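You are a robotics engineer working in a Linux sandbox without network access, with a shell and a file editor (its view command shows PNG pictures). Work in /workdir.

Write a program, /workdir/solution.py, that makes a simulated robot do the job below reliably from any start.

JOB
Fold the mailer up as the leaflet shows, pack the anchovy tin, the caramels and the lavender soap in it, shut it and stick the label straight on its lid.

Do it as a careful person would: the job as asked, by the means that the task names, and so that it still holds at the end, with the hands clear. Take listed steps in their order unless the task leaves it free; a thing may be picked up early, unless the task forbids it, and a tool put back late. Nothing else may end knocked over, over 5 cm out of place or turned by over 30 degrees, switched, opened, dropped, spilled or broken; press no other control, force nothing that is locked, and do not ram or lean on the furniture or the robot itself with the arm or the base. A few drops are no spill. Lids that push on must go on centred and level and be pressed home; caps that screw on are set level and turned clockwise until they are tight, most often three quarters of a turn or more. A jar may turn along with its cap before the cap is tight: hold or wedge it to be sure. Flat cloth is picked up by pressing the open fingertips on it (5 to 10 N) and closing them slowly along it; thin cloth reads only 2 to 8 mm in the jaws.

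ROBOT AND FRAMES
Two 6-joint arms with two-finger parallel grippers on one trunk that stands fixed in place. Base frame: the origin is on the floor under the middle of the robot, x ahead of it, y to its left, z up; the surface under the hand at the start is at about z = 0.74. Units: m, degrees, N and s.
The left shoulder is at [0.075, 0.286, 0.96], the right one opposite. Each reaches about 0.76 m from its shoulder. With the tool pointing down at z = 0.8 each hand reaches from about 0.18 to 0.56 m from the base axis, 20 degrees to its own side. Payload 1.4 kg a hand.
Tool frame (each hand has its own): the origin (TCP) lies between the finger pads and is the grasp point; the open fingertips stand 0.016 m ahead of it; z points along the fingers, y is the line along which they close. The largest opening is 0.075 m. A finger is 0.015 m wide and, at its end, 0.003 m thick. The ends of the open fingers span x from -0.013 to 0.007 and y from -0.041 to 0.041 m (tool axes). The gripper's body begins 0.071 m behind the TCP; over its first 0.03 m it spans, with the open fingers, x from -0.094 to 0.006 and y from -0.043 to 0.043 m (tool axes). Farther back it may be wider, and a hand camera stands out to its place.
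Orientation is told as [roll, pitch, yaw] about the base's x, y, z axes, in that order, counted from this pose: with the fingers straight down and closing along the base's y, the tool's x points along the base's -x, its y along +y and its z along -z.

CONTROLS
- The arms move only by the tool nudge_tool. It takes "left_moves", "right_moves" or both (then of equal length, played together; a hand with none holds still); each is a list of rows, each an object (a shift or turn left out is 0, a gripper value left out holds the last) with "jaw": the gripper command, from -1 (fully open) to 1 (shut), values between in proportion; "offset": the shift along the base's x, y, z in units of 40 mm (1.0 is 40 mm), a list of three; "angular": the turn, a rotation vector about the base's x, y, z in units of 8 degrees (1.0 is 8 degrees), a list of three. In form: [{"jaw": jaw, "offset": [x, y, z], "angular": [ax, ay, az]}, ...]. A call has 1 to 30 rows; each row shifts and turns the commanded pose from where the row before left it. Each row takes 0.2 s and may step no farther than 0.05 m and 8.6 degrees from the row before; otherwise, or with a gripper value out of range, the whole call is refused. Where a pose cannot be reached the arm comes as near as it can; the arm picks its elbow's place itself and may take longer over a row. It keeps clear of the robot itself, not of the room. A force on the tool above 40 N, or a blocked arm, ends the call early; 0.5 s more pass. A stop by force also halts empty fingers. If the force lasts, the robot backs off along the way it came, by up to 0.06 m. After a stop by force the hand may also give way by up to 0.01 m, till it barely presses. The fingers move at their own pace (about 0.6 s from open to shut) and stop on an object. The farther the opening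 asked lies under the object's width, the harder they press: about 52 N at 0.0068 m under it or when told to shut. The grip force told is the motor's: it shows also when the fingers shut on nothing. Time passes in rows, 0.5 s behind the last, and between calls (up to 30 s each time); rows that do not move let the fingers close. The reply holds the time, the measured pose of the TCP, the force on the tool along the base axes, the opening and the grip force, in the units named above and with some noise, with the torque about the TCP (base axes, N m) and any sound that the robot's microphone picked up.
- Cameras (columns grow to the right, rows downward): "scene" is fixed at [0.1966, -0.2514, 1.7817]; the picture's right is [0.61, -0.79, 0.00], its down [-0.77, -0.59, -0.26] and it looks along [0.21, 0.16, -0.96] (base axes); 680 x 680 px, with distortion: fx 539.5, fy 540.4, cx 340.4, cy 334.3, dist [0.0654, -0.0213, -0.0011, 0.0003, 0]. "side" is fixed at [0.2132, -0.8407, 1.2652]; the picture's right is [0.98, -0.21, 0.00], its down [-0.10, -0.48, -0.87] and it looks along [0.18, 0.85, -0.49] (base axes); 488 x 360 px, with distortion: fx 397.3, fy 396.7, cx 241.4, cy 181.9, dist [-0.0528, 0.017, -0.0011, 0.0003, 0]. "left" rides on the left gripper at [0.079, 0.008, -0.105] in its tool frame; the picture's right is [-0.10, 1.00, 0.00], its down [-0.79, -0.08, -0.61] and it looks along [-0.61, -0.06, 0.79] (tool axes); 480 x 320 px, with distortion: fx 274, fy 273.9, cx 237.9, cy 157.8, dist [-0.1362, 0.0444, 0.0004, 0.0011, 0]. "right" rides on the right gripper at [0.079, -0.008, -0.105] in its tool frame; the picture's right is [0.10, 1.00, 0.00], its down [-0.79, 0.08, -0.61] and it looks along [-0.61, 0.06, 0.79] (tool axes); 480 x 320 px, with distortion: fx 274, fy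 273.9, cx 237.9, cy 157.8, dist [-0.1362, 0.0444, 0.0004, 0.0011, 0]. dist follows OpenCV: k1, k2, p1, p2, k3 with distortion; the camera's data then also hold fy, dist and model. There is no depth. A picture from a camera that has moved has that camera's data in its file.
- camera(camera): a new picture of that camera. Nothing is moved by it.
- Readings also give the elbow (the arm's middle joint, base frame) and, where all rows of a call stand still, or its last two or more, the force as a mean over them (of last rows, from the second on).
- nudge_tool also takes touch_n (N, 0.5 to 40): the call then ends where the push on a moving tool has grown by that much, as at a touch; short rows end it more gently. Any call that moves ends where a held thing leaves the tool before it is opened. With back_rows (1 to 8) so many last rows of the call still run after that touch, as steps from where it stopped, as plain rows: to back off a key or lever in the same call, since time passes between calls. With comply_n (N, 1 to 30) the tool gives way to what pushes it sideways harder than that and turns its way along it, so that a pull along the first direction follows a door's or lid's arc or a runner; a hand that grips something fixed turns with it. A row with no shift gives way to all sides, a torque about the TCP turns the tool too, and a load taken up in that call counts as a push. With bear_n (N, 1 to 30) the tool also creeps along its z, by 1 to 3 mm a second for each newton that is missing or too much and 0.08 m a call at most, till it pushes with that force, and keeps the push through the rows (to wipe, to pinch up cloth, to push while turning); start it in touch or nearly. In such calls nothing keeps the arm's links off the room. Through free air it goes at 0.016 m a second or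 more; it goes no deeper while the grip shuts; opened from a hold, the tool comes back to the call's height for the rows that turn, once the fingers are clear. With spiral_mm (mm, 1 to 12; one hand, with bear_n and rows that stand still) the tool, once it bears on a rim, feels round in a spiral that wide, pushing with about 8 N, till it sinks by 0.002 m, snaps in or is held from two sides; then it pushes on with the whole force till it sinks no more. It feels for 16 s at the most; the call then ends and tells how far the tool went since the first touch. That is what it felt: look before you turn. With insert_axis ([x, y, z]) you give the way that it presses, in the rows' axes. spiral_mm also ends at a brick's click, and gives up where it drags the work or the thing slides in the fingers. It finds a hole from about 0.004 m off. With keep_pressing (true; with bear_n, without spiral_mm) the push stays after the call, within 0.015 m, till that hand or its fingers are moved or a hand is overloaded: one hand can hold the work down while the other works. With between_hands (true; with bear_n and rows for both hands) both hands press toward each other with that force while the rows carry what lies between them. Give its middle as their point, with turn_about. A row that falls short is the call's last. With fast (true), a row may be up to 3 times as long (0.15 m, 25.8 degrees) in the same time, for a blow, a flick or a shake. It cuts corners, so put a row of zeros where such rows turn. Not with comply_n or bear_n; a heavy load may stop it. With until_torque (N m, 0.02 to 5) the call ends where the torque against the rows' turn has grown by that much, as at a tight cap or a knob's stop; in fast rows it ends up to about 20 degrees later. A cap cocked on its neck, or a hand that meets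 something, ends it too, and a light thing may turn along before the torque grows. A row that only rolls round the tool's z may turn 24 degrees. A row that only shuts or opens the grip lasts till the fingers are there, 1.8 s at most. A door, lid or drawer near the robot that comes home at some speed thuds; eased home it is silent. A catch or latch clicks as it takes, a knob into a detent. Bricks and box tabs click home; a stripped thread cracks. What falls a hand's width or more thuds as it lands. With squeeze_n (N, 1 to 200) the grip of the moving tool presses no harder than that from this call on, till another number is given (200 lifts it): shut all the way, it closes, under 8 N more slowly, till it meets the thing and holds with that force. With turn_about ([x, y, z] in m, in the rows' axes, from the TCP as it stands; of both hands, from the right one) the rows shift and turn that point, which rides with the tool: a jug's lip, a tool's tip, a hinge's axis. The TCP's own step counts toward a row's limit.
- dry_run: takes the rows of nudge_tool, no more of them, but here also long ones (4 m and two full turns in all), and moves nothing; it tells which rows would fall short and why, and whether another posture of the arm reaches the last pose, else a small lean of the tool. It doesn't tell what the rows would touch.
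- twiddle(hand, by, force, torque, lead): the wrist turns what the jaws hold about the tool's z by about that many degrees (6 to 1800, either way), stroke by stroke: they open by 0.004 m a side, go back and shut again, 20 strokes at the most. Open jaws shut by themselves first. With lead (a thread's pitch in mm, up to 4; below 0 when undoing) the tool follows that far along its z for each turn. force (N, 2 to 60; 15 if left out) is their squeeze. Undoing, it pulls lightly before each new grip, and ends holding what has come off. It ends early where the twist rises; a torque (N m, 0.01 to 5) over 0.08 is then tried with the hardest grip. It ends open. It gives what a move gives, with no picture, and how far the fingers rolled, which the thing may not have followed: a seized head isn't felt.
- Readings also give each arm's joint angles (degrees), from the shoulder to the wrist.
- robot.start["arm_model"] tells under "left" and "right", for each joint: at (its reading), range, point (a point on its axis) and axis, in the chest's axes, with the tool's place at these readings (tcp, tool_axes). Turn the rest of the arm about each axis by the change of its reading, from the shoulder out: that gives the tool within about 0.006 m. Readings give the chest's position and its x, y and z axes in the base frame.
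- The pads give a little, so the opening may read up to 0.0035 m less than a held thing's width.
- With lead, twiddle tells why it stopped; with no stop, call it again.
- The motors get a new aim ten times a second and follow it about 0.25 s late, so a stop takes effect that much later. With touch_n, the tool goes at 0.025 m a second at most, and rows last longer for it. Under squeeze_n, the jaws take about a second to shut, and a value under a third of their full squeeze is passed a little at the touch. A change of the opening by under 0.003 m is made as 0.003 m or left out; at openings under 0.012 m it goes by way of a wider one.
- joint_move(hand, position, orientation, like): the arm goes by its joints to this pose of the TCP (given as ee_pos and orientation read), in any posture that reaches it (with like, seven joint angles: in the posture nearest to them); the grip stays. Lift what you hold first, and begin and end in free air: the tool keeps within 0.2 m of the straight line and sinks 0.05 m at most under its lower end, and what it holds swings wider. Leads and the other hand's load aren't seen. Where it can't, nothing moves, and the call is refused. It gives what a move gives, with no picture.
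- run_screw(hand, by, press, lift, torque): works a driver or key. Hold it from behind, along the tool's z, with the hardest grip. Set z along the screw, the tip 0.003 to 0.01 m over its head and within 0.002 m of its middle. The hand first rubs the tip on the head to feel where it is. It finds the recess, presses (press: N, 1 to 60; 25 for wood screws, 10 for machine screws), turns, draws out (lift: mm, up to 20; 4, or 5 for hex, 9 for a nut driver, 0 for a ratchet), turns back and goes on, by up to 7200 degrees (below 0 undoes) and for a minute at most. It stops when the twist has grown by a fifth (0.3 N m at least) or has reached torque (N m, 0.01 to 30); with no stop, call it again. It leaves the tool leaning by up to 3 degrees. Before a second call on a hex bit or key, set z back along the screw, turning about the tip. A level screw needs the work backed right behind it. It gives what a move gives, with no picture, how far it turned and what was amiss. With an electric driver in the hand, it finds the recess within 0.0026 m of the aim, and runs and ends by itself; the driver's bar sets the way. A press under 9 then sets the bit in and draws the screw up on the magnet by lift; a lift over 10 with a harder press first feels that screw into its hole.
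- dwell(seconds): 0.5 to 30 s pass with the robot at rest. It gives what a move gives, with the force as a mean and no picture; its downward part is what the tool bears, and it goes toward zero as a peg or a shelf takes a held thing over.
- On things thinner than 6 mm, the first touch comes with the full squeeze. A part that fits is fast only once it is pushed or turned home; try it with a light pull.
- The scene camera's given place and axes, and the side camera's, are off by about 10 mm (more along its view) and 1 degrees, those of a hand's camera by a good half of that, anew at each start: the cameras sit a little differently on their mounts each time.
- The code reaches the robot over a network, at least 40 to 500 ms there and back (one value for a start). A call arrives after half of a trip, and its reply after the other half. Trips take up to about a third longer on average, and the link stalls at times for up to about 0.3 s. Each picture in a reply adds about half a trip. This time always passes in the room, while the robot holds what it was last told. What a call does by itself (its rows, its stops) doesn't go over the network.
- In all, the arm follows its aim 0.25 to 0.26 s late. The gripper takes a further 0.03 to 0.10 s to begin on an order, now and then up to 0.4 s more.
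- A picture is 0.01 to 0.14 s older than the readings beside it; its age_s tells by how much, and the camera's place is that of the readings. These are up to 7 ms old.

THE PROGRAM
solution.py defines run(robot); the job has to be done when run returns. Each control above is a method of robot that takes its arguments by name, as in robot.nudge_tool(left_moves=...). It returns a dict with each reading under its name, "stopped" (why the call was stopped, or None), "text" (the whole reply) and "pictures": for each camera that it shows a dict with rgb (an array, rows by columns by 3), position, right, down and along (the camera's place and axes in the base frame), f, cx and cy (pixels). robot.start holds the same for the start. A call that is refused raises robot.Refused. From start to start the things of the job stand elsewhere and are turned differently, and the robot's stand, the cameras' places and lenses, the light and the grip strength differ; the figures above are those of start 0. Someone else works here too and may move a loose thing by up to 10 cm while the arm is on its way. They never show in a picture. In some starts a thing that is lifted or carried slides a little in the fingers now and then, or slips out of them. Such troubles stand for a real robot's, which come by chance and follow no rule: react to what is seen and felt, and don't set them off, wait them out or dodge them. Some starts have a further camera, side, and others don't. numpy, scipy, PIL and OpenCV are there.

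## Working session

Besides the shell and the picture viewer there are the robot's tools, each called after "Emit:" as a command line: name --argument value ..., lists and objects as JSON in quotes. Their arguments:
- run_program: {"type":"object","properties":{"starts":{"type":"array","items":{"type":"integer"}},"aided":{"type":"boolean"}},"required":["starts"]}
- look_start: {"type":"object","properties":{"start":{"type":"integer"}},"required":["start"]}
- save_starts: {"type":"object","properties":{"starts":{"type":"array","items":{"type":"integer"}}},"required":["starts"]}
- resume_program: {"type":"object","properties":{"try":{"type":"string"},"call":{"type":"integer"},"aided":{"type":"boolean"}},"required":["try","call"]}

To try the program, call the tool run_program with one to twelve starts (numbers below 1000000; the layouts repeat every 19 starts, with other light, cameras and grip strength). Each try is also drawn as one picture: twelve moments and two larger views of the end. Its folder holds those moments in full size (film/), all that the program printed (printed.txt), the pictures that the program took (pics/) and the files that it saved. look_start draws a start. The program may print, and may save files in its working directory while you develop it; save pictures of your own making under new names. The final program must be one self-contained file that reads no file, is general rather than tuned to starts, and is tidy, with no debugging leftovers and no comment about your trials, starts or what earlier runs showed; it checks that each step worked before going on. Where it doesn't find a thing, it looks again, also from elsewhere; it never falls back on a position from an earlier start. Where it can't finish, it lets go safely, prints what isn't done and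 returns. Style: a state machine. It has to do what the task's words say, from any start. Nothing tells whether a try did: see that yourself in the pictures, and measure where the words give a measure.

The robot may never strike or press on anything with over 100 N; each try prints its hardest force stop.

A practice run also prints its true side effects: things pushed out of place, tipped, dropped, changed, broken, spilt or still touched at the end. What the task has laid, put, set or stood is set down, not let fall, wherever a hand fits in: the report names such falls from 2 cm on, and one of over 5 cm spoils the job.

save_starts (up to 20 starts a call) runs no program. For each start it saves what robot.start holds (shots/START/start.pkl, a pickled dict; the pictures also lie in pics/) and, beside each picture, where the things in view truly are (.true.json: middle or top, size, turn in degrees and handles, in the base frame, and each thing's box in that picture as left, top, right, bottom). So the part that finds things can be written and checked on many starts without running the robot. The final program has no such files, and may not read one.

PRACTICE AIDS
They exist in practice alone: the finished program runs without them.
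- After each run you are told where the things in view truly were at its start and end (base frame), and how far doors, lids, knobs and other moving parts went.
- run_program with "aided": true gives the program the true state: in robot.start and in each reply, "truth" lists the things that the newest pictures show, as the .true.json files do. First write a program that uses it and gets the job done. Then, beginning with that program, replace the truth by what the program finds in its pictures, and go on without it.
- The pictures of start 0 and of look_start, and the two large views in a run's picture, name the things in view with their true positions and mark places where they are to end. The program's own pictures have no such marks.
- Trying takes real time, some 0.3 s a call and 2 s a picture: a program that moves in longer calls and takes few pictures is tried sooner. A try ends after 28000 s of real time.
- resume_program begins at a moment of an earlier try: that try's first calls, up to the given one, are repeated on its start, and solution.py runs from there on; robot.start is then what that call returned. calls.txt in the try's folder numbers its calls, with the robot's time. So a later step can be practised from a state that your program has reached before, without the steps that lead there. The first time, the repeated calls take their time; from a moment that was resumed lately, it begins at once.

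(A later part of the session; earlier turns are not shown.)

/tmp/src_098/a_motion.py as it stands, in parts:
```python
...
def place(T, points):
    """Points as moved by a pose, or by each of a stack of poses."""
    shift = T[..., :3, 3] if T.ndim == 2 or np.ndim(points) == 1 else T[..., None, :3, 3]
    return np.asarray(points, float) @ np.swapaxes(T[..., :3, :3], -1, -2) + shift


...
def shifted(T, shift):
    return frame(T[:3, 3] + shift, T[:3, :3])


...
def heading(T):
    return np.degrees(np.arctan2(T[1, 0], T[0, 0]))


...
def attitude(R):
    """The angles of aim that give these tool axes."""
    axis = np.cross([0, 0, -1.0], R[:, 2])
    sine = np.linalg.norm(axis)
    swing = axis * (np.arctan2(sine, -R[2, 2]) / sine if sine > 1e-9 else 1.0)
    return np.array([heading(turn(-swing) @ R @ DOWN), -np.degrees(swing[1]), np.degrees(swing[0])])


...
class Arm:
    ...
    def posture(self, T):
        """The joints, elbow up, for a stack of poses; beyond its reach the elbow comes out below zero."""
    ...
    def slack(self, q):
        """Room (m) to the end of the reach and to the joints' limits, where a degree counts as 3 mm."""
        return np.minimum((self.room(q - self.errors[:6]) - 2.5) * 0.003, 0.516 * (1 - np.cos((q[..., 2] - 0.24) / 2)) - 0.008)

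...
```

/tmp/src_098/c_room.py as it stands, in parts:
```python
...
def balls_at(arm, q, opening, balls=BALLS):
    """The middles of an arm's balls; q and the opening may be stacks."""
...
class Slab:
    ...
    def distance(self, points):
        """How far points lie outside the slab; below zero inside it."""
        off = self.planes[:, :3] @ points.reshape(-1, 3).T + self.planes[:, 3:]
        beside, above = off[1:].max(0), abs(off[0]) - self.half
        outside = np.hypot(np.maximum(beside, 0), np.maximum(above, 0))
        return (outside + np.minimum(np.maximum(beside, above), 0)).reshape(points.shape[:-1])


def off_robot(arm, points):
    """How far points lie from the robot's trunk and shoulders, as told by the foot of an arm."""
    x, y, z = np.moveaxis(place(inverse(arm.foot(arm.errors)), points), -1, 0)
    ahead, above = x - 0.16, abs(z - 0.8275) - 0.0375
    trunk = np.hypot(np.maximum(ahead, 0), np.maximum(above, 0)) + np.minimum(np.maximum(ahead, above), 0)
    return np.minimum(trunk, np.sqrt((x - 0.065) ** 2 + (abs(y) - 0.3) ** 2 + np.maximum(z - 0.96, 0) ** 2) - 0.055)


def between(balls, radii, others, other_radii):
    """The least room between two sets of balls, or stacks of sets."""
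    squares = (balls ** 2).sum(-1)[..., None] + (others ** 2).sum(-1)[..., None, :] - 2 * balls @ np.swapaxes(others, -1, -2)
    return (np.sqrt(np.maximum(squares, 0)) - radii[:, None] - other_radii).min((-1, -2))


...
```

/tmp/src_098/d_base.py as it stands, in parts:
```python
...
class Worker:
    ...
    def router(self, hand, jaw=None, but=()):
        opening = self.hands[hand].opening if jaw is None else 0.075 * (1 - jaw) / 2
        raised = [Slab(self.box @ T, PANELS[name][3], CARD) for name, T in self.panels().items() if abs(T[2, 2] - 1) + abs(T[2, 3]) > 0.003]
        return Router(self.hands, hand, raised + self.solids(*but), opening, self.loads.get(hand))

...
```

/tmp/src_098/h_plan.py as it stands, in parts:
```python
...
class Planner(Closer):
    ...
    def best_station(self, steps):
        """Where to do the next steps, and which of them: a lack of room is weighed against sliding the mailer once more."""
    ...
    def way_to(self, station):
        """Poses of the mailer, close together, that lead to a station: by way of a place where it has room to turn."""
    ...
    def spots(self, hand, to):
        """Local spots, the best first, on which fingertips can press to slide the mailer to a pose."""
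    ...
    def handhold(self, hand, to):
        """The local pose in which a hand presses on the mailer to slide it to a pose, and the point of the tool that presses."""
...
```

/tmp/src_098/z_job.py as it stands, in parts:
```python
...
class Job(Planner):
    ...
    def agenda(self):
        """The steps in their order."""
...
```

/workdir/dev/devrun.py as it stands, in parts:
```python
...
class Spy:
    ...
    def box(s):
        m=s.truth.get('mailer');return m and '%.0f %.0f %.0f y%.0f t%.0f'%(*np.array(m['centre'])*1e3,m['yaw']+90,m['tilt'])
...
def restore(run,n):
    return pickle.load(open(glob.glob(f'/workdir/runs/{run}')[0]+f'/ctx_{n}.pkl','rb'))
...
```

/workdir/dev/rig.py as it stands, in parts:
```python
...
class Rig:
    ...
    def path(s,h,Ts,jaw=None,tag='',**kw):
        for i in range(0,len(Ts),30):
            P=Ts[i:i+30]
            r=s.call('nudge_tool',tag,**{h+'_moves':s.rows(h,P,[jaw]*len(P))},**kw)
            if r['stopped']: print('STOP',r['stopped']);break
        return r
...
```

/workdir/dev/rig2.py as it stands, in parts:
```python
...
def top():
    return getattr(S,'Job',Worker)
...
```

```bash
cd /workdir; cat src/h_plan.py; cat runs/098_start13/trace.txt | cut -c1-200 | tail -40
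```

```text
# ---------------------------------------------------------------- making room

COARSE = BALLS[(RADII >= 0.025) | (BALLS[:, 0] == 3) & (BALLS[:, 3] > 0.005) | (BALLS[:, 3] == -0.086) & (abs(BALLS[:, 2]) > 0.02)
               | (BALLS[:, 1] == -0.1)]
PIVOT = np.array([0.04, 0.0, 0.0])  # the middle of the blank
HOME = on_table(0, 0, 0)
AMPLE, LEAST = 0.022, 0.006


def thinned(points, step=0.012):
    return np.unique(np.round(points / step), axis=0) * step


def apart(poses, pose):
    """How far poses on the table are from one; a turn counts by how far it takes a point 0.15 m out."""
    return np.hypot(length(poses[..., :3, 3] - pose[:3, 3]), 0.15 * length(poses[..., :3, 0] - pose[:3, 0]))


class Puppet:
    """An arm in a rehearsal: it is always where it is told to be."""

    goal, contact, opening, force, push = HOME, TIP, 0.0, np.zeros(3), np.zeros(3)
    pose = property(lambda self: self.goal)
    tip = property(lambda self: place(self.goal, TIP))


class Rehearsal(Hands):
    """Stands in for the hands, and notes where they and the card would go."""

    def __init__(self, worker):
        self.worker, self.arms = worker, {h: Puppet() for h in HANDS}
        self.stops, self.pairs, self.card = {}, [], np.zeros((0, 3))

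    def call(self, *_, **__):
        pass

    settle = call

    def grip(self, hand, jaw, **_):
        self[hand].opening = 0.075 * (1 - np.mean(jaw)) / 2

    def follow(self, paths, jaws=None, rest=0, pushes=None, **_):
        for hand, path in paths.items():
            arm, jaw, push = self[hand], (jaws or {}).get(hand), (pushes or {}).get(hand)
            if jaw is not None:
                self.grip(hand, jaw)
            stops = zip(path, np.broadcast_to(0.0 if push is None else push, (len(path), 3)))
            for arm.goal, push in list(stops)[::-5][::-1]:
                self.stops.setdefault(hand, []).append((arm.goal, place(arm.goal, arm.contact), push, arm.opening))
        if len(self.stops) == 2:
            self.pairs.append([len(self.stops[h]) - 1 for h in HANDS])
        self.card, self.heard = thinned(np.vstack([self.card, place(HOME, self.worker.outline())])), "click"


class Understudy(Closer):
    """Goes through a step without moving or looking, with the mailer at the origin."""

    box = HOME

    def __init__(self, worker):
        self.hands, self.sight = Rehearsal(self), SimpleNamespace(root=worker.sight.root)
        self.angles, self.square, self.locked = dict(worker.angles), set(worker.square), set(worker.locked)
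        self.folds, self.loads = {}, {}

    def check(self, *_):
        pass

    expect = take_views = check

    def approach(self, hand, local, height, jaw=None):
        self.follow({hand: [local]}, {hand: jaw})

    reach = approach

    def pack(self, name):
        for height in (0.0, 0.1):
            self.approach(GOODS[name]["hand"], self.bed(name) @ shifted(GRASP, height * UP), height, jaws_at(0.05))

    def huddle(self):
        self.pack([*GOODS][-1])

    def stick_label(self, tilt, lean):
        self.lay_label(lean)
        self.dab_label()


class Planner(Closer):
    """Finds a place at which the arms have room for the next steps, and slides the mailer there."""

    def rehearsals(self, steps):
        """For each step in turn, a rehearsal of each of its ways."""
        worker = self
        for step in steps:
            doubles = [Understudy(worker) for _ in step.ways]
            for worker, way in zip(doubles, step.ways):
                getattr(worker, step.moves)(*way)
            yield [double.hands for double in doubles]

    def card_room(self, points):
        """How far the card keeps from the robot and from the things that are to stay where they are."""
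        return np.min([off_robot(self.hands["right"], points)] + [slab.distance(points) for slab in self.solids(*GOODS)], 0).min(-1)

    def margins(self, rehearsal, stations):
        """The least room that a rehearsed step has with the mailer at each station."""
        if len(stations) > 150:
            return np.concatenate([self.margins(rehearsal, part) for part in np.array_split(stations, len(stations) // 100 + 1)])
        shifts, radii, ordered = stations @ inverse(HOME), COARSE[:, 4], {}
        rooms = [self.card_room(place(shifts, rehearsal.card))]
        rooms += [stations[:, :3, 3] @ normal - offset - 0.03 for normal, offset in self.edges]
        for hand, stops in rehearsal.stops.items():
            arm, (poses, points, pushes, openings) = self.hands[hand], map(np.array, zip(*stops))
            q, points, pushes = arm.posture(shifts[:, None] @ poses), place(shifts, points), pushes @ np.swapaxes(shifts[:, :3, :3], 1, 2)
            _, origins, axes = arm.chain(q)
            led = q - arm.errors[:6] + (np.cross(axes, points[..., None, :] - origins) * pushes[..., None, :]).sum(-1) / STIFFNESS
            balls, ordered[hand] = balls_at(arm, q, openings, COARSE), balls_at(arm, led, openings, COARSE)
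            rooms += [np.minimum(arm.slack(q) + 0.004, (arm.room(led) + 4) * 0.003).min(1),
                      (np.minimum(off_robot(arm, ordered[hand]) + 0.004, off_robot(arm, balls) - 0.008) - radii).min((1, 2))]
            rooms += [(slab.distance(balls) - radii).min((1, 2)) for slab in self.solids(*GOODS)]
            rooms += [np.where(pushes[..., 2] < -0.9, points @ normal - offset + 0.01, 1).min(1) for normal, offset in self.edges]
        if rehearsal.pairs:
            near, (left, right) = COARSE[:, 0] < 2, (ordered[h][:, list(stops)] for h, stops in zip(HANDS, zip(*rehearsal.pairs)))
            rooms += [between(one[:, :, near], radii[near], other, radii).min(1) + 0.002 for one, other in ((left, right), (right, left))]
        return np.min(rooms, 0)

    def best_station(self, steps):
        """Where to do the next steps, and which of them: a lack of room is weighed against sliding the mailer once more."""
        def lacks(stations, count):
            rooms = np.array([np.max([self.margins(way, stations) for way in ways], 0) for ways in rehearsals[:count]])
            return (np.maximum(AMPLE - rooms, 0) / 0.014) ** 2 + 0.5 * apart(stations, on_table(0.38, 0, 0))

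        rehearsals = list(self.rehearsals(steps))
        places = [(x, y, yaw) for x in np.arange(0.3, 0.49, 0.02) for y in np.arange(-0.09, 0.25, 0.03) for yaw in range(-24, 49, 8)]
        stations = np.array([self.box] + [on_table(*p) for p in places])
        ahead, stays = np.zeros(len(stations)), 0
        for lack in lacks(stations, len(steps))[::-1]:
            stays = 1 + stays * (ahead <= ahead.min() + 1)
            ahead = lack + np.minimum(ahead, ahead.min() + 1)
        far = apart(stations, self.box)
        best = (ahead + 2 * far + (far > 1e-4)).argmin()
        near = stations[:1] if best == 0 else np.array([on_table(*np.add(places[best - 1], (x, y, yaw))) for x in np.linspace(-0.01, 0.01, 5)
                                                        for y in np.linspace(-0.02, 0.02, 5) for yaw in (-4, 0, 4)])
        self.trace(f"station for {stays[best]} steps")
        return near[lacks(near, stays[best]).sum(0).argmin()], steps[:stays[best]]

    def way_to(self, station):
        """Poses of the mailer, close together, that lead to a station: by way of a place where it has room to turn."""
        first, last = (np.r_[place(T, PIVOT)[:2], heading(T)] for T in (self.box, station))
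        outline, ways = thinned(self.outline()), []
        for swing in {wrap(last[2] - first[2]), (last[2] - first[2]) % 360, (last[2] - first[2]) % -360}:
            end = np.r_[last[:2], first[2] + swing]
            ways += [[first, end]] + [[first, np.r_[spot, first[2]], np.r_[spot, end[2]], end]
                                      for spot in [first[:2], last[:2], *plane(0.3, 0.5, -0.08, 0.21, 0, 0.04).reshape(-1, 3)[:, :2]]]

        def poses(way):
            stops = [stop for a, b in zip(way, way[1:])
                     for stop in np.linspace(a, b, int(np.ceil(length((b - a) * [1, 1, 0.0035]) / 0.02)) + 1)[1:]]
            return np.array([on_table(*stop) @ frame(-PIVOT) for stop in [first] + stops])

        def worth(path):
            room = np.min([self.card_room(place(path, outline))] + [place(path, PIVOT) @ n - offset - 0.06 for n, offset in self.edges], 0)
            return np.minimum(room - min(room[0] - 0.002, room[-1] - 0.002, AMPLE), 0).sum() - 0.0005 * len(path)

        return max(map(poses, ways), key=worth)

    def room_after(self, hand, shift, poses):
        """The room that a hand has at these poses after a shift that both hands make."""
        router = Router(self.hands, hand, self.solids(*GOODS), 0.0)
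        router.other = place(shift, router.other)
        return router.room(shift @ poses)

    def spots(self, hand, to):
        """Local spots, the best first, on which fingertips can press to slide the mailer to a pose."""
        s = SIDE[hand]
        if self.stowed:
            return [[-0.005, s * 0.06, LID_TOP]] * ("lid" in self.square)
        if max(self.angles["front"], self.angles["back"]) > 25:
            return [[-0.005, s * (0.14 if self.angles[hand + " outer"] < 15 else 0.035), CARD]]
        middle, swing = place(self.box, [0.03, 0, CARD]), wrap(heading(to) - heading(self.box))
        nearer = [0.38, 0.0, middle[2]] - (middle + place(to, [0.03, 0, CARD])) / 2
        between = inverse(self.box) @ frame(middle + nearer * min(1, 0.045 / length(nearer)), rz(-swing / 2))
        blank = [Slab(np.eye(4), outline, CARD) for *_, outline in PANELS.values()]

        def firm(spot):
            off_card = np.min([slab.distance(spot + np.c_[rectangle(0.02, 0.02), [0] * 4]) for slab in blank], 0).max()
            return off_card < 0.002 and all(place(T, spot) @ normal > offset + 0.02 for normal, offset in self.edges for T in (self.box, to))

        *far, near = place(between, np.outer([0.145, 0.125, 0.105, 0.08], s * LEFT))
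        return [*filter(firm, far), near]

    def handhold(self, hand, to):
        """The local pose in which a hand presses on the mailer to slide it to a pose, and the point of the tool that presses."""
        holds = [(self.on_side(hand, -0.005, twist, lean), FLANK, 0.008) for lean in (43, 32, 22) for twist in (14, 28, 0, 42, -14)
                 if hand in self.locked and "lid" not in self.square]
        holds += [(tip_at(spot, sided(hand, yaw, ahead, leftward)), TIP, 0.003 if holds else 0.015) for spot in self.spots(hand, to)
                  for leftward in (-25, -38, -15) for ahead in (10, 25, -5) for yaw in (0, 30, -30, -60, 60, -90)]
        poses, points, enough = zip(*holds)
        rooms = self.router(hand, SHUT).room(self.box @ frame(0.012 * UP) @ poses), self.room_after(hand, to @ inverse(self.box), self.box @ poses)
        best = np.min([*rooms, enough], 0).argmax()
        self.trace(f"hold {hand[0]} {best} of {len(holds)} {poses[best][:3, 3] * 1e3} room {rooms[0][best] * 1e3:.0f} {rooms[1][best] * 1e3:.0f}")
        return poses[best], points[best]

    def slide(self, path):
        """Press on the mailer with both hands and take it along some poses.

        Fingertips slip on it, so go on till it is seen to be at the last, as far as the arms have room.
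        """
        holds, start, end = {}, self.box, path[-1]
        for hand in sorted(HANDS, key=lambda h: -SIDE[h] * self.hands[h].tip[1]):
            pose, self.hands[hand].contact = holds[hand] = self.handhold(hand, end)
            self.travel(hand, start @ shifted(pose, 0.015 * UP), 0.05 + pose[2, 3], SHUT)
        self.look(cameras=["scene", *HANDS])
        if apart(start, self.box) > 0.012:
            raise Moved("the mailer has moved")
        self.follow({h: line(shifted(pose, 0.015 * UP), pose, 0.005) for h, (pose, _) in holds.items()}, pushes=dict.fromkeys(HANDS, -4 * UP), rest=2)
        left = np.inf
        for _ in range(4):
            shifts = np.array([moved(A, gap(B, A) * k) for A, B in zip([self.box, *path], path) for k in (0.33, 0.67, 1)]) @ inverse(self.box)
            rooms = np.array([min(self.room_after(h, shift, self.hands[h].goal[None])[0] for h in HANDS) for shift in shifts])
            shifts = shifts[np.logical_and.accumulate(rooms > min(rooms[0] - 0.004, 0.002) if left == np.inf else rooms > 0.002)]
            if len(shifts) < 2:
                break
            self.take_along(HANDS, shifts)
            self.sight.suppose("mailer", moved(self.box, gap(shifts[-1] @ self.box, self.box) * 0.8))
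            if not self.look(0.012, cameras=[c for c in self.sight.cameras if c not in HANDS]) or not 0.0035 < apart(self.box, end) < left - 0.001:
                break
            path, left = [moved(self.box, gap(end, self.box) / 2), end], apart(self.box, end)
        self.lift_off(HANDS)
        self.expect(self.look(0.006), "the mailer can't be seen")

    def low_points(self, rehearsal, station):
        """Where the card and the hands come near the table in a rehearsed step."""
        shift, points = station @ inverse(HOME), [place(station @ inverse(HOME), rehearsal.card)]
        for hand, stops in rehearsal.stops.items():
            poses, _, _, openings = map(np.array, zip(*stops))
            balls = balls_at(self.hands[hand], self.hands[hand].posture(shift @ poses), openings)
            points += [(balls + RADII[:, None] * way).reshape(-1, 3) for way in np.vstack([np.eye(3), -np.eye(3)])]
        points = np.vstack(points)
        return thinned(points[points[:, 2] < TABLE + 0.03], 0.008)

    def clear(self, now, later):
        """Move the goods that lie at some points, to where they won't be in the way later either."""
        for name in GOODS:
            if name in self.sight.heights and not self.inside(name) and self.solid(name).distance(now).min() < 0.012:
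                self.trace(f"clearing {name}")
                self.clear_away(name, np.vstack([now, later()]))
                self.park(GOODS[name]["hand"])

    def arrange(self, steps, enough):
        """Make room for the first of the steps, unless it has enough. Gives the way to do it that has the most."""
        def busy():
            return np.vstack([self.low_points(max(ways, key=lambda way: min(AMPLE, self.margins(way, station[None])[0])), station)
                              for ways in self.rehearsals(covered) if ways[0].pairs])

        def rooms():
            return np.minimum([self.margins(way, self.box[None])[0] for way in ways], AMPLE)

        ways, station, covered = next(self.rehearsals(steps)), self.box, steps
        self.trace(f"rooms {rooms() * 1e3}")
        if rooms().max() < enough:
            station, covered = self.best_station(steps)
        if apart(station, self.box) > 0.001:
            path = self.way_to(station)
            self.trace(f"to {station[:2, 3] * 1e3} {heading(station):.0f} in {len(path)}")
            self.clear(place(path, thinned(self.outline())).reshape(-1, 3), busy)
            for _ in range(len(path) // 2 + 2):
                path = path[apart(path[:-1], self.box).argmin():]
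                self.slide(np.array_split(path[1:], (len(path) + 4) // 6)[0])
                if apart(station, self.box) < (0.012 if rooms().max() > LEAST + 0.004 else 0.004):
                    break
            for hand in HANDS:
                self.park(hand)
            self.trace(f"rooms {rooms() * 1e3}")
        best = rooms().argmax()
        if ways[best].pairs:
            self.clear(self.low_points(ways[best], self.box), busy)
        return steps[0].ways[best]
  [102] scan back 0 0 0
  [102] scan front 0 4 -0
  [102] locate mailer 517 0.97
  [102] SEE mailer  404 95 y125.9 err -6 3 -0.1 0.3s
  [102] locate feeder 70 0.93
  [102] SEE feeder  575 -139 y0.9 err -8 3 -0.1 0.1s
  [102] locate anchovy tin 77 0.95
  [102] SEE anchovy tin  355 457 y149.8 err -6 -0 -0.2 0.1s
  [102] locate caramels 100 1.00
  [102] SEE caramels  488 483 y134.5 err -5 -1 -0.5 0.1s
  [102] locate lavender soap 58 0.90
  [102] SEE lavender soap  261 -128 y136.5 err -7 3 -0.5 0.1s
--- snapshot at call 102
  [102] rooms [ -526.6 -1143.5]
  [102] station for 2 steps
  [102] to [380.  50.] 16 in 25
  [102] hold l 3 of 216 [128.9 -14.7  17.5] room 46 34
  [103] room l 49
  [104] hold r 36 of 108 [-106.4   58.3   18.2] room 2 19
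  [105] room r -13
  !! the right hand has no room at [ 0.4 -0.   0.8] ['arranging', 'arrange', 'slide', 'travel', 'route']
While arranging: the right hand has no room at [ 0.4 -0.   0.8]
  [111] room l 86
  [116] locate mailer 511 0.98
  [116] SEE mailer  404 95 y125.9 err -6 3 -0.1 0.6s
  [116] scan back -0 0 0
  [116] scan front -0 0 0
  [116] locate mailer 512 0.97
  [116] SEE mailer  404 95 y125.9 err -6 3 -0.1 0.4s
  [116] locate feeder 70 0.93
  [116] SEE feeder  575 -139 y0.8 err -8 3 -0.2 0.2s
  [116] locate anchovy tin 77 0.94
  [116] SEE anchovy tin  356 456 y149.8 err -5 -1 -0.2 0.1s
  [116] locate caramels 102 1.00
  [116] SEE caramels  488 483 y134.5 err -5 -1 -0.5 0.1s
  [116] locate lavender soap 56 0.89
  [116] SEE lavender soap  261 -128 y136.4 err -7 3 -0.6 0.1s
--- snapshot at call 116
END arranging 116 459s 17:26  | 410 92 741 y126 t0
cpu 116s mem 219MB
```

```bash
cd /workdir; cat src/d_base.py src/c_room.py
```

```text
# ---------------------------------------------------------------- looking and getting about

AHEAD, LEFT = np.array([1.0, 0.0, 0.0]), np.array([0.0, 1.0, 0.0])
SPINE = np.array([0.007, 0.0, 0.016])  # the end of the fingers' straight edge
AREAS = {"mailer": (0.18, 0.62, -0.3, 0.38), "feeder": (0.25, 0.8, -0.65, 0.2), "leaflet": (0.5, 0.95, -0.4, 0.5),
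         **{name: (0.15, 0.8, -0.62, 0.68) for name in GOODS}}
YAWS = {"mailer": np.arange(0, 360, 6), "feeder": np.arange(-70, 71, 10), "leaflet": np.arange(-32, 33, 4),
        **{name: np.arange(0, 180, 15) for name in GOODS}}


class Moved(Trouble):
    """A thing is no longer where the hand set out for."""


def jaws_at(opening):
    return 1 - 2 * opening / 0.075


def sided(hand, yaw, ahead, leftward):
    """Tool axes as given for work on the left side, mirrored for the right."""
    return aim(SIDE[hand] * yaw, ahead, SIDE[hand] * leftward)


def agreement(marks, name):
    """How many marks of a thing or a panel the pictures should show, and the share of them that they do."""
    agreed = [ok for *owners, ok in marks if name in owners]
    return len(agreed), sum(agreed) / max(len(agreed), 1)


class Worker:
    """Looks at the things and moves the hands among them. Poses called local are in the mailer's frame."""

    def __init__(self, hands):
        self.hands, self.sight = hands, Sight(hands)
        self.angles, self.square = dict.fromkeys(CREASES, 0.0), set()
        self.loads, self.edges, self.views, self.marks = {}, [], [], []

    @property
    def box(self):
        return self.sight.pose("mailer")

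    def expect(self, condition, otherwise):
        if not condition:
            raise Trouble(otherwise)

    def trace(self, text, hand=None, tip=TIP):
        pass

    # ------------------------------------------------------------ looking

    def take_views(self, cameras=None):
        """New pictures; a hand that presses on something is bent, and takes none."""
        self.views = [self.sight.view(c) for c in cameras or self.sight.cameras if c not in HANDS or length(self.hands[c].push) < 5]

    def tell_creases(self):
        self.sight.state[STATE["creases"]] = np.radians([self.angles[c] for c in CREASES])

    def fit(self, things, slack):
        """Fit to the newest pictures; slack holds the creases that are in more doubt than usual."""
        self.tell_creases()
        return self.sight.fit(self.views, things, [0.5 if c in self.square else slack.get(c, 2.0 if self.angles[c] else 0.7) for c in CREASES])

    def search(self, thing, near=False):
        """Search the newest pictures for a thing: near its last place, or all over."""
        area, yaws, height = AREAS.get(thing), YAWS.get(thing), TABLE
        if near:
            x, y, height = self.sight.pose(thing)[:3, 3]
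            area = (x - 0.14, x + 0.14, y - 0.14, y + 0.14)
            yaws = heading(self.sight.pose(thing)) + np.arange(-60, 61, 6) if thing in ("mailer", "label") else yaws
        self.tell_creases()
        pose, match = self.sight.find(self.views, thing, area, yaws, height)
        self.trace(f"search {thing} {match:.2f}")
        return pose if match > (0.2 if thing == "leaflet" else 0.45) else None

    def locate(self, thing, stirred=0.0, slack={}, anywhere=False):
        """Measure a thing in the newest pictures, where it may have shifted by so much.

        Gives the share of its edges that agree, or 0 if it wasn't seen.
        """
        sight, tries = self.sight, []
        for searching in (False, True):
            kept, known = (sight.state.copy(), sight.doubt.copy(), dict(sight.heights)), thing in sight.heights
            pose = self.search(thing, known and not anywhere) if searching else sight.pose(thing) if known else None
            if pose is not None:
                shift = 0.012 if searching else stirred
                sight.suppose(thing, pose, shift, shift * (300 if thing == "mailer" else 700))
                state, doubt, marks = self.fit([thing], slack)
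                count, share = agreement(marks, thing)
                self.trace(f"locate {thing} {count} {share:.2f}")
                if count >= 8:
                    tries.append((share - 0.1 * searching, pose, state, doubt, marks))
            sight.state, sight.doubt, sight.heights = kept
            if tries and tries[-1][0] > 0.72:
                break
        share, pose, state, doubt, self.marks = max(tries, key=lambda t: t[0], default=(0,) * 5)
        if share < 0.45:
            return 0.0
        sight.heights[thing] = pose[2, 3]
        sight.accept(state, doubt)
        if thing == "mailer":
            for crease, angle in zip(CREASES, np.degrees(state[STATE["creases"]])):
                if crease not in self.square and (self.angles[crease] or crease in slack):
                    self.angles[crease] = angle
        return share

    def look(self, stirred=0.003, slack={}, cameras=None):
        """Look at the mailer. Tells whether it was seen."""
        self.take_views(cameras)
        return self.locate("mailer", stirred, slack)

    def measure(self, creases, low, high):
        """Find in the newest pictures how far some creases, which bend alike, are folded."""
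        self.tell_creases()
        step, expected = 4.0 / len(creases), self.angles[creases[0]]
        angles = np.arange(low, high + 1.0, step) + 1e-3
        moving = "floor" if creases[0] == self.sight.root else creases[0]
        best = angles[(self.sight.scan(self.views, creases, angles, step, moving) - 0.04 * abs(angles - expected)).argmax()]
        new, old = self.sight.scan(self.views, creases, [best, expected], step, "floor")
        self.trace(f"scan {creases[0]} {expected:.0f} {best:.0f} {new - old:.0f}")
        if new - old > 0.05 * abs(best - expected):
            self.angles.update(dict.fromkeys(creases, best))

    def check(self, ranges, stirred=0.003):
        """Look at the mailer after work on some creases; ranges tells for each group how far it may be folded now."""
        self.take_views()
        return self.assess(ranges, stirred)

    def assess(self, ranges, stirred):
        """Measure the creases that were worked on, and any other whose panel isn't where it should be."""
        ranges = {group: span for group, span in ranges.items() if group[0] not in self.square}
        worked = [crease for group in ranges for crease in group]
        seen = self.locate("mailer", stirred, dict.fromkeys(worked, 6.0))
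        for group, span in ranges.items():
            self.measure(group, *span)
        seen = self.locate("mailer", 0.001 if seen else stirred, dict.fromkeys(worked, 2.5))
        counts = {c: agreement(self.marks, c) for c in CREASES if seen and c not in worked and c not in self.square
                  and not ("ear" in c and self.angles[c.split()[0] + " outer"] > 35)}
        strays = [crease for crease, (count, share) in counts.items() if count >= 10 and share < 0.45]
        for crease in strays:
            self.measure((crease,), -20 * ("ear" in crease), 116)
        return self.locate("mailer", 0.001, dict.fromkeys(strays, 2.5)) if strays else seen

    def reassess(self, ranges):
        """Look at the mailer after a mishap: till its sides are up, it may lie on its floor or on its back."""
        sight, outcomes = self.sight, []
        self.take_views()
        for root in ("floor", "back") if 3 < max(self.angles["back"], 90 * (("back",) in ranges)) else ("floor",):
            kept = sight.state.copy(), sight.doubt.copy(), dict(self.angles)
            sight.root = root
            outcomes.append((self.assess(ranges, 0.008) + 0.03 * (root == "floor"), root, sight.state, sight.doubt, self.angles))
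            sight.state, sight.doubt, self.angles = kept
            if outcomes[0][0] > 0.85:
                break
        share, sight.root, state, doubt, self.angles = max(outcomes, key=lambda outcome: outcome[0])
        sight.accept(state, doubt)
        return share > 0.4

    # ------------------------------------------------------------ getting about

    def solid(self, thing):
        """A slab that covers a thing other than the mailer."""
        pose = self.sight.pose(thing)
        if thing == "feeder":
            return Slab(pose, np.vstack([FEEDER, LABEL]), FEEDER_TOP + 0.002)
        if thing == "leaflet":
            return Slab(pose @ LEAFLET @ frame(-0.05 * UP), rectangle(0.3, 0.425) + [0.148, 0], 0.05)
        return Slab(pose, rectangle(*GOODS[thing]["size"][:2]), GOODS[thing]["size"][2])

    def solids(self, *but):
        return [self.solid(thing) for thing in self.sight.heights if thing not in ("mailer", "label") + but]

    def panels(self):
        """The local pose of each panel."""
        poses = folded(self.angles)
        return {name: inverse(poses[self.sight.root]) @ poses[name] for name in PANELS}

    def outline(self):
        """Local points along the edges of the panels."""
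        panels = self.panels()
        return np.vstack([place(panels[p.name], np.vstack([p.corners, p.marks[1::3, :3]])) for p in PARTS if p.thing == "mailer"])

    def router(self, hand, jaw=None, but=()):
        opening = self.hands[hand].opening if jaw is None else 0.075 * (1 - jaw) / 2
        raised = [Slab(self.box @ T, PANELS[name][3], CARD) for name, T in self.panels().items() if abs(T[2, 2] - 1) + abs(T[2, 3]) > 0.003]
        return Router(self.hands, hand, raised + self.solids(*but), opening, self.loads.get(hand))

    def rise(self, hand, height):
        """Lift a hand to a height: straight up, or where its arm is stretched, toward the shoulder."""
        arm = self.hands[hand]
        lift, inward = TABLE + height - place(arm.goal, TIP)[2], unit((arm.points[0] - arm.goal[:3, 3]) * [1, 1, 0])
        if lift > 0.002:
            ends = [shifted(arm.goal, lift * (UP + share * inward)) for share in (0, 0.3, 0.7)]
            self.hands.go(hand, max(ends, key=lambda T: min(arm.slack(arm.posture(T)), 0.0)))

    def travel(self, hand, pose, height, jaw=None):
        """To a pose, by way of a height over the table."""
        self.rise(hand, min(height, 0.1))
        self.hands.anchor(hand)
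        router, fall = self.router(hand, jaw), max(0.0, TABLE + height - place(pose, TIP)[2])
        ways = [way * fall * share for share in (1, 0.5) for way in (UP, UP / 2 + pose[:3, 2] / min(2 * pose[2, 2], -1), pose[:3, 2] / min(pose[2, 2], -0.5))]
        above = max((shifted(pose, way) for way in ways), key=lambda T: min(0.012, router.room(line(pose, T, 0.02)).min()))
        self.trace(f"room {hand[0]} {router.room(line(pose, above, 0.02) + [pose]).min() * 1e3:.0f}")
        self.hands.go(hand, *router.route(above), pose, jaw=jaw, rest=1, free=True)

    def reach(self, hand, local, height, jaw=None):
        self.travel(hand, self.box @ local, height, jaw)

    def approach(self, hand, local, height, jaw=None):
        """Travel to a local pose, and make sure there that the mailer has stayed."""
        aimed = self.box @ local
        self.reach(hand, local, height, jaw)
        seen = self.look(cameras=["scene", *HANDS]) or self.look(0.01)
        if not seen or length((self.box @ local - aimed)[:3, 3]) > 0.012:
            raise Moved("the mailer has moved")
        if length(gap(self.box @ local, self.hands[hand].goal)[:3]) > 0.0015:
            self.go(hand, local, step=0.004, rest=1, free=True)

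    def park(self, hand):
        """Wait beside the mailer, with the camera on it."""
        x, y = self.box[:2, 3]
        pose = tip_at([max(x - 0.07, 0.29), y + SIDE[hand] * 0.25, TABLE + 0.16], sided(hand, -25, 8, -14))
        if length(gap(pose, self.hands[hand].goal)) > 0.04:
            self.travel(hand, pose, 0.12)

    def go(self, hand, *poses, push=None, **options):
        """Straight lines through local poses, with a local push."""
        self.hands.go(hand, *[self.box @ T for T in poses], push=None if push is None else self.box[:3, :3] @ push, **options)

    def follow(self, paths, jaws=None, pushes={}, **options):
        """Paths of local poses, with local pushes."""
        self.hands.follow({h: [self.box @ T for T in path] for h, path in paths.items()}, jaws,
                          pushes={h: np.asarray(p) @ self.box[:3, :3].T for h, p in pushes.items()}, **options)

    def press(self, hand, push, rows=3):
        self.hands.press(hand, self.box[:3, :3] @ push, rows)

    def take_along(self, hands, shifts):
        """Move a thing on which these hands press over the table, by a stack of ever greater shifts."""
        arms = {h: self.hands[h] for h in hands}
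        paths = {h: shifts @ tip_at(place(arm.pose, arm.contact), arm.goal[:3, :3], arm.contact) for h, arm in arms.items()}
        drags = {h: 2 * unit(np.gradient(place(paths[h], arm.contact), axis=0) + 1e-9) for h, arm in arms.items()}
        self.hands.follow(paths, pushes={h: drags[h] - 4 * UP for h in arms}, rest=2)
        for _ in range(3):
            lags = [(place(arm.goal, arm.contact) - place(arm.pose, arm.contact)) * [1, 1, 0] for arm in arms.values()]
            self.trace(f"lags {np.array(lags)[:, :2].ravel() * 1e3}")
            if max(map(length, lags)) < 0.003:
                break
            for arm, lag in zip(arms.values(), lags):
                arm.push = 2 * lag / max(length(lag), 0.004) - 4 * UP
            self.hands.send({h: [arm.correct()] * 3 for h, arm in arms.items()})

    def lift_off(self, hands):
        arms = {h: self.hands[h] for h in hands}
        self.hands.follow({h: [arm.goal] * 2 for h, arm in arms.items()}, pushes=dict.fromkeys(arms, -3 * UP))
        self.hands.follow({h: line(arm.goal, shifted(arm.goal, 0.025 * UP), 0.008) for h, arm in arms.items()})
        for arm in arms.values():
            arm.contact = TIP

    # ------------------------------------------------------------ the survey

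    def stand_aside(self, hand, x=0.28, y=0.5):
        pose = tip_at([x, SIDE[hand] * y, TABLE + 0.23], sided(hand, 0, 0, 0))
        self.hands.anchor(hand)
        jaw = None if hand in self.loads else OPEN
        self.hands.go(hand, *self.router(hand, jaw).route(pose), jaw=jaw, rest=1, free=True)

    def calibrate(self, hand):
        """Look at the blank from many sides, which tells the errors of the arm and of its camera."""
        views, mount = [], self.sight.view(hand).mount
        for swing in ((0, 0, 0), (-40, 22, 5), (-95, 8, -12), (-55, -6, -38), (0, 25, -20), (35, 8, -48), (85, 0, -35), (50, -10, -15)):
            R, router = sided(hand, *swing), self.router(hand, OPEN)
            ray = R @ unit([-0.42, 0, 1])
            target = place(self.box, [0.05, 0, 0])
            poses = [tip_at(target + shift - far * ray, R, mount[:3, 3]) for far in (0.3, 0.35)
                     for shift in np.array([(x, SIDE[hand] * y, 0) for y in (0, 0.06, 0.12) for x in (0, -0.05, 0.05, -0.1)])]
            poses = [T for T, room in zip(poses, router.room(poses)) if room > 0.025 and place(T, TIP)[2] > TABLE + 0.115]
            if poses:
                self.hands.go(hand, *router.route(poses[0]), rest=1, free=True)
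                self.look(cameras=[hand], stirred=0.0001)
                views += self.views
        self.expect(len(views) > 3, f"the {hand} hand can't look at the blank")
        self.sight.find_fingertips(hand, views)

    def seek(self, things):
        """Find things, from one place after another till all are found."""
        for x, y in ((0.28, 0.5), (0.26, 0.34), (0.24, 0.57), (0.37, 0.24)):
            for hand in sorted(HANDS, key=lambda h: -SIDE[h] * self.hands[h].tip[1]):
                self.stand_aside(hand, x, y)
            self.take_views()
            self.edges = max(self.edges, self.sight.table_edges(self.views[0]), key=len)
            if "leaflet" in things and self.search("leaflet") is not None:
                self.sight.suppose("leaflet", self.search("leaflet"))
            things = [t for t in things if not (t in self.sight.heights if t == "leaflet" else self.locate(t, 0.004, anywhere=True))]
            if not things:
                return
        self.expect(things == ["leaflet"], f"not found: {', '.join(things)}")

    def survey(self):
        self.hands.limber()
        self.seek(["mailer"])
        for hand in HANDS:
            self.calibrate(hand)
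            self.stand_aside(hand)
        self.seek(["mailer", "feeder", "leaflet", *GOODS])


# ---------------------------------------------------------------- keeping clear

def arm_balls():
    """Balls that cover an arm: link, place, radius and which way the ball goes with the jaws."""
    balls = [(0, x, 0, 0.007, 0.05, 0) for x in (-0.2, -0.165, -0.125, -0.085, -0.045)]
    balls += [(0, -0.25, 0, -0.044, 0.066, 0), (1, -0.036, 0, 0.027, 0.047, 0), (1, 0.07, 0, -0.067, 0.031, 0),
              (1, 0.103, 0, -0.069, 0.025, 0), (1, 0.045, 0, -0.03, 0.035, 0), (1, 0.03, 0, -0.04, 0.03, 0), (1, 0.04, 0, -0.074, 0.033, 0),
              (2, 0, 0, -0.03, 0.03, 0), (3, -0.044, 0, -0.14, 0.031, 0), (3, -0.044, 0, -0.11, 0.031, 0),
              (3, 0.088, 0, -0.115, 0.025, 0), (3, 0.04, 0, -0.125, 0.012, 0)]
    pairs = [(1, 0, 0.012, 0, 0.033, 0), (3, -0.1, 0.034, -0.099, 0.013, 0), (3, -0.085, 0.035, -0.105, 0.016, 0),
             (3, -0.044, 0.04, -0.1, 0.014, 0)]
    pairs += [(3, x, y, -0.086, 0.015, 0) for x in (-0.08, -0.056, -0.032, -0.009) for y in (0.01, 0.029)]
    for z, thick in ((-0.06, 0.024), (-0.045, 0.017), (-0.03, 0.011), (-0.018, 0.008), (-0.008, 0.006), (0.002, 0.0045), (0.01, 0.0035)):
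        r = max(thick / 2, 0.003)
        back = np.interp(z, [-0.058, -0.03, 0.016], [-0.094, -0.047, -0.005]) + 1.3 * r
        count = int((0.007 - back) / max(1.5 * r, 0.008)) + 2
        pairs += [(3, x, thick - r, z, r, 1) for x in np.linspace(0.007 - r, min(back, 0.007 - r), count)]
    return np.array(balls + pairs + [(k, x, -y, z, r, -j) for k, x, y, z, r, j in pairs])


BALLS = arm_balls()
RADII = BALLS[:, 4]


def balls_at(arm, q, opening, balls=BALLS):
    """The middles of an arm's balls; q and the opening may be stacks."""
    T, points, axes = arm.chain(q)
    pitch, top, roll = axes[..., 3, :], SIDE[arm.name] * axes[..., 4, :], -SIDE[arm.name] * axes[..., 5, :]
    fore = unit(points[..., 3, :] - points[..., 2, :])
    fore = fore * np.cos(0.24) + np.cross(pitch, fore) * np.sin(0.24)
    links = [np.stack([fore, pitch, np.cross(fore, pitch), points[..., 3, :]], -2),
             np.stack([top, pitch, np.cross(top, pitch), points[..., 3, :]], -2),
             np.stack([top, np.cross(roll, top), roll, points[..., 5, :]], -2), np.swapaxes(T[..., :3, :], -1, -2)]
    local = np.c_[balls[:, 1:4], np.ones(len(balls))]
    middles = np.empty(q.shape[:-1] + (len(balls), 3))
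    for k, link in enumerate(links):
        middles[..., balls[:, 0] == k, :] = local[balls[:, 0] == k] @ link
    return place(arm.foot(arm.errors), middles + balls[:, 5:6] * (np.asarray(opening)[..., None] / 2 * T[..., :3, 1])[..., None, :])


class Slab:
    """A convex outline with a thickness, standing on the x-y plane of a pose."""

    def __init__(self, pose, outline, thickness):
        outline = cv2.convexHull(np.float32(outline))[:, 0].astype(float)
        sides = unit(np.roll(outline, -1, 0) - outline)
        normals = np.c_[sides[:, 1], -sides[:, 0]]
        normals = np.vstack([normals, unit(normals + np.roll(normals, 1, 0))])
        planes = np.c_[normals, 0 * normals[:, 0], -(normals * np.vstack([outline, outline])).sum(1)]
        self.planes = np.vstack([[0, 0, 1, -thickness / 2], planes]) @ inverse(pose)
        self.half = thickness / 2

    def distance(self, points):
        """How far points lie outside the slab; below zero inside it."""
        off = self.planes[:, :3] @ points.reshape(-1, 3).T + self.planes[:, 3:]
        beside, above = off[1:].max(0), abs(off[0]) - self.half
        outside = np.hypot(np.maximum(beside, 0), np.maximum(above, 0))
        return (outside + np.minimum(np.maximum(beside, above), 0)).reshape(points.shape[:-1])


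def off_robot(arm, points):
    """How far points lie from the robot's trunk and shoulders, as told by the foot of an arm."""
    x, y, z = np.moveaxis(place(inverse(arm.foot(arm.errors)), points), -1, 0)
    ahead, above = x - 0.16, abs(z - 0.8275) - 0.0375
    trunk = np.hypot(np.maximum(ahead, 0), np.maximum(above, 0)) + np.minimum(np.maximum(ahead, above), 0)
    return np.minimum(trunk, np.sqrt((x - 0.065) ** 2 + (abs(y) - 0.3) ** 2 + np.maximum(z - 0.96, 0) ** 2) - 0.055)


def between(balls, radii, others, other_radii):
    """The least room between two sets of balls, or stacks of sets."""
    squares = (balls ** 2).sum(-1)[..., None] + (others ** 2).sum(-1)[..., None, :] - 2 * balls @ np.swapaxes(others, -1, -2)
    return (np.sqrt(np.maximum(squares, 0)) - radii[:, None] - other_radii).min((-1, -2))


class Router:
    """Finds ways for one arm between slabs, the table, the robot and the other arm."""

    def __init__(self, hands, hand, slabs, opening, load=None):
        self.arm, self.slabs, self.opening, self.load = hands[hand], slabs, opening, load
        other = hands[OTHER[hand]]
        self.other = balls_at(other, other.posture(other.goal), other.opening)

    def room(self, poses):
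        """The least room (m) that is left at each pose."""
        poses = np.asarray(poses)
        q = self.arm.posture(poses)
        balls, radii = balls_at(self.arm, q, self.opening), RADII
        rooms = [self.arm.slack(q), (off_robot(self.arm, balls) - radii).min(-1) - 0.008,
                 between(balls, radii, self.other, radii) - 0.008,
                 (balls[..., 2] - radii + np.where(BALLS[:, 5] == 0, -0.004, 0.03)).min(-1) - TABLE]
        if self.load is not None:
            balls, radii = np.concatenate([balls, place(poses, self.load)], -2), np.r_[radii, [0.009] * len(self.load)]
        return np.min(rooms + [(slab.distance(balls) - radii).min(-1) for slab in self.slabs], 0)

    def route(self, goal, margin=0.02):
        """Poses that lead to the goal."""
        start, s = self.arm.goal, SIDE[self.arm.name]
        first, last = self.room([start, goal])
        if last < -0.01:
            raise Trouble(f"the {self.arm.name} hand has no room at {np.round(goal[:3, 3], 3)}")
        ends = np.array([np.r_[place(T, TIP), attitude(T[:3, :3])] for T in (start, goal)])
        home = np.array([0.3, s * 0.28, TABLE + 0.14, 0, 12, 0])
        ways = [[], [np.r_[home[:3], ends[1, 3:]]], [np.r_[home[:3], ends[0, 3:]]], [home], list(ends + [0, 0, 0.05, 0, 0, 0])]
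        chance = np.random.default_rng(0)
        for k in range(200):
            count = 1 if k < 70 else 2
            middles = [ends[0] + (ends[1] - ends[0]) * (j + chance.uniform(0.1, 0.9)) / count for j in range(count)]
            ways.append([m + [-0.02, s * 0.04, 0.04, 0, 5, 0] + chance.normal(0, [0.05, 0.08, 0.04, 30, 12, 12]) for m in middles])
        best, most = None, -0.025
        for way in ways:
            poses = [tip_at(v[:3], aim(*v[3:])) for v in way] + [goal]
            path = np.array([T for A, B in zip([start] + poses, poses) for T in line(A, B, 0.022, 8.0)])
            due = np.minimum(margin, np.minimum(*[room - 0.003 + 0.15 * length(place(path, TIP) - end[:3])
                                                  for room, end in zip((first, last), ends)]))
            spare = (self.room(path) - due).min()
            if spare > most and self.arm.slack(self.arm.posture(path)).min() > min(first, last, 0.002) - 0.002:
                best, most = poses, spare
            if most >= -0.001:
                break
        if best is None:
            raise Trouble(f"the {self.arm.name} hand finds no way to {np.round(goal[:3, 3], 3)}")
        return best
```

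```bash
cd /workdir/dev; cat dry2.py | head -60; cat > /tmp/t13.py <<'E'
import sys;sys.path.insert(0,'/workdir/dev')
from rig2 import *
w,tr=restore('098_start13',102);w.__class__=top();w.views=[]
w.trace=lambda *a,**k:print(*a[:1])
steps=[s for s in w.agenda() if not s.done]
st,cov=w.best_station(steps);path=w.way_to(st);print(len(path),[ (np.round(T[:2,3]*1e3),round(heading(T))) for T in path[::3]])
part=np.array_split(path[1:], (len(path) + 4) // 6)[0]
pl,_=w.handhold('left',part[-1]);a=w.hands['left'];a.goal=w.box@shifted(pl,0.015*UP);a.opening=0
pr,_=w.handhold('right',part[-1]);print(attitude((w.box@pr)[:3,:3]),attitude((w.box@pl)[:3,:3]), place(w.box@pr,TIP),place(w.box@pl,TIP))
r=w.router('right',SHUT)
for dz in (0.012,0.02,0.035,0.05):
    P=(w.box@shifted(pr,dz*UP))[None];q=r.arm.posture(P);b=balls_at(r.arm,q,0)
    print(dz,'slack',r.arm.slack(q)*1e3,'robot',((off_robot(r.arm,b)-RADII).min()-0.008)*1e3,'other',(between(b,RADII,r.other,RADII)-0.008)*1e3,'slabs',[round((s.distance(b)-RADII).min()*1e3) for s in r.slabs],np.degrees(q))
print(w.edges,w.spots('right',part[-1]),w.angles)
E
python /tmp/t13.py
```

```text
"""Dry run: a perfect fake robot, no pictures; finds logic and routing errors."""
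from rig2 import *
class Fake:
    class Refused(Exception): pass
    def __init__(s,w,start): s.w=w;s.start=start;s.n=0;s.t=0
    def __getattr__(s,name):
        def f(**kw):
            s.n+=1;return {'stopped':None,'text':''}
        return f
def fake(w,start):
    hs=w.hands;hs.robot=Fake(w,start)
    def send(commands,jaws=None,free=False,**o):
        hs.robot.n+=1
        for h,c in commands.items():
            a=hs[h];a.q=a.goal_q.copy();a.play*=0;a.command=c[-1]
            j=(jaws or {}).get(h)
            if j is not None: a.opening=(1-np.atleast_1d(j)[-1])*0.0375
        hs.heard='click'
    hs.send=send;w.look=lambda *a,**k:True;w.check=lambda *a,**k:True;w.take_views=lambda *a,**k:None;w.locate=lambda *a,**k:True;w.holding=lambda n:True;w.find_label=lambda:LABEL_PLACE if w.dry_laid else None;w.dry_laid=False;lay=w.lay_label;w.lay_label=lambda l:(lay(l),setattr(w,'dry_laid',True));w.check_lid=lambda:0;w.fit=lambda *a:(0,0,[])
def why(r,T):
    q=r.arm.posture(T[None]);b=balls_at(r.arm,q,r.opening)[0];o={'joint':(r.arm.room(q-r.arm.errors[:6])[0]-2.5)*0.003,'robot':(off_robot(r.arm,b)-RADII).min()-0.008,'other':between(b,RADII,r.other,RADII)-0.008}
    for i,s in enumerate(r.slabs): o[f'slab{i}']=(s.distance(b)-RADII).min()
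    print('why',{k:round(v*1e3) for k,v in o.items() if v<0.03},np.degrees(q))
_route=Router.route
def route(self,goal,margin=0.02):
    try: return _route(self,goal,margin)
    except Trouble: why(self,self.arm.goal);why(self,goal);raise
Router.route=route
def layout(s):
    w=pickle.load(open('/workdir/dev/w19.pkl','rb'))[s];st=pickle.load(open(f'/workdir/shots/{s}/start.pkl','rb'));w.hands.robot=Fake(w,st)
    for k,v in Job(w.hands).__dict__.items(): w.__dict__.setdefault(k,v)
    w.stowed={}
    fake(w,st);w.trace=lambda *a,**k:None
    for h in sorted(HANDS, key=lambda h: -SIDE[h] * w.hands[h].tip[1]): w.stand_aside(h)
    return w
if __name__=='__main__':
  for s in map(int,sys.argv[1:]):
    w=layout(s);t0=time.time();state='choosing';print(f'L{s}',w.box[:2,3]*1e3,round(heading(w.box)),end=': ')
    def tr(t,*a,**k):
        k=t.split()[0]
        if k=='rooms': w.rm=max(float(x) for x in t[7:-1].split())
        if k=='==' and 'label' in t: print(w.way,end='')
        if k=='==': print(w.step.moves.split('_')[-1][0]+('%.0f'%w.rm if w.rm<15 else ''),end=' ')
        if k=='to': print('<%s>'%t[3:],end=' ')
        if k=='clearing': print('clr-'+t[9],end=' ')
        if k=='hold':
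            r=min(map(int,t.split()[-2:]))
            print(t.split()[1]+t.split()[2]+('(%d)'%r if r<6 else ''),end=' ')
        if k=='dragged': print('drag',end=' ')
    w.trace=tr
    try:
        while state!='finishing': state=getattr(w,state)()
    except Trouble as e: print('TROUBLE',e,[f.name for f in traceback.extract_tb(e.__traceback__)][2:-3],end=' ')
    print('%d calls %.0fs'%(w.hands.robot.n,time.time()-t0),flush=True)
station for 2 steps
25 [(array([404.,  95.]), 126), (array([394.,  89.]), 109), (array([383.,  87.]), 93), (array([371.,  88.]), 76), (array([361.,  92.]), 60), (array([352., 100.]), 43), (array([345., 109.]), 27), (array([352., 100.]), 16), (array([380.,  50.]), 16)]
hold l 3 of 216 [128.9 -14.7  17.5] room 46 34
hold r 36 of 108 [-106.4   58.3   18.2] room 2 19
[125.9 -18.   -0.7] [65.9 14.4 22.8] [ 0.4 -0.   0.7] [0.3 0.2 0.7]
0.012 slack [1.7] robot 150.10393154501782 other [54.1] slabs [215, 28, 341, 367, 156] [[ 37.8  72.3  40.   82.9  79.  -89.6]]
0.02 slack [-2.2] robot 151.65380323039997 other [47.9] slabs [219, 35, 343, 370, 156] [[ 37.8  71.8  39.2  84.2  79.1 -89.6]]
0.035 slack [-10.2] robot 153.81884556739055 other [37.1] slabs [227, 49, 349, 375, 158] [[ 37.8  71.   37.3  86.9  79.1 -89.7]]
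0.05 slack [-19.3] robot 154.79418047835856 other [27.8] slabs [235, 64, 355, 381, 161] [[ 37.7  70.6  34.7  89.9  79.1 -89.7]]
[(array([ 1., -0.,  0.]), np.float64(0.219)), (array([0., 1., 0.]), np.float64(-0.609)), (array([-0., -1., -0.]), np.float64(-0.777))] [array([-0.1,  0.1,  0. ]), array([-0.1,  0.1,  0. ])] {'front': np.float64(0.05106996771512442), 'back': np.float64(0.05393787011025828), 'lid': 0.0, 'tuck': 0.0, 'left front ear': 0.0, 'left back ear': 0.0, 'left wing': 0.0, 'left outer': 0.0, 'left top': 0.0, 'left inner': 0.0, 'right front ear': 0.0, 'right back ear': 0.0, 'right wing': 0.0, 'right outer': 0.0, 'right top': 0.0, 'right inner': 0.0}
```

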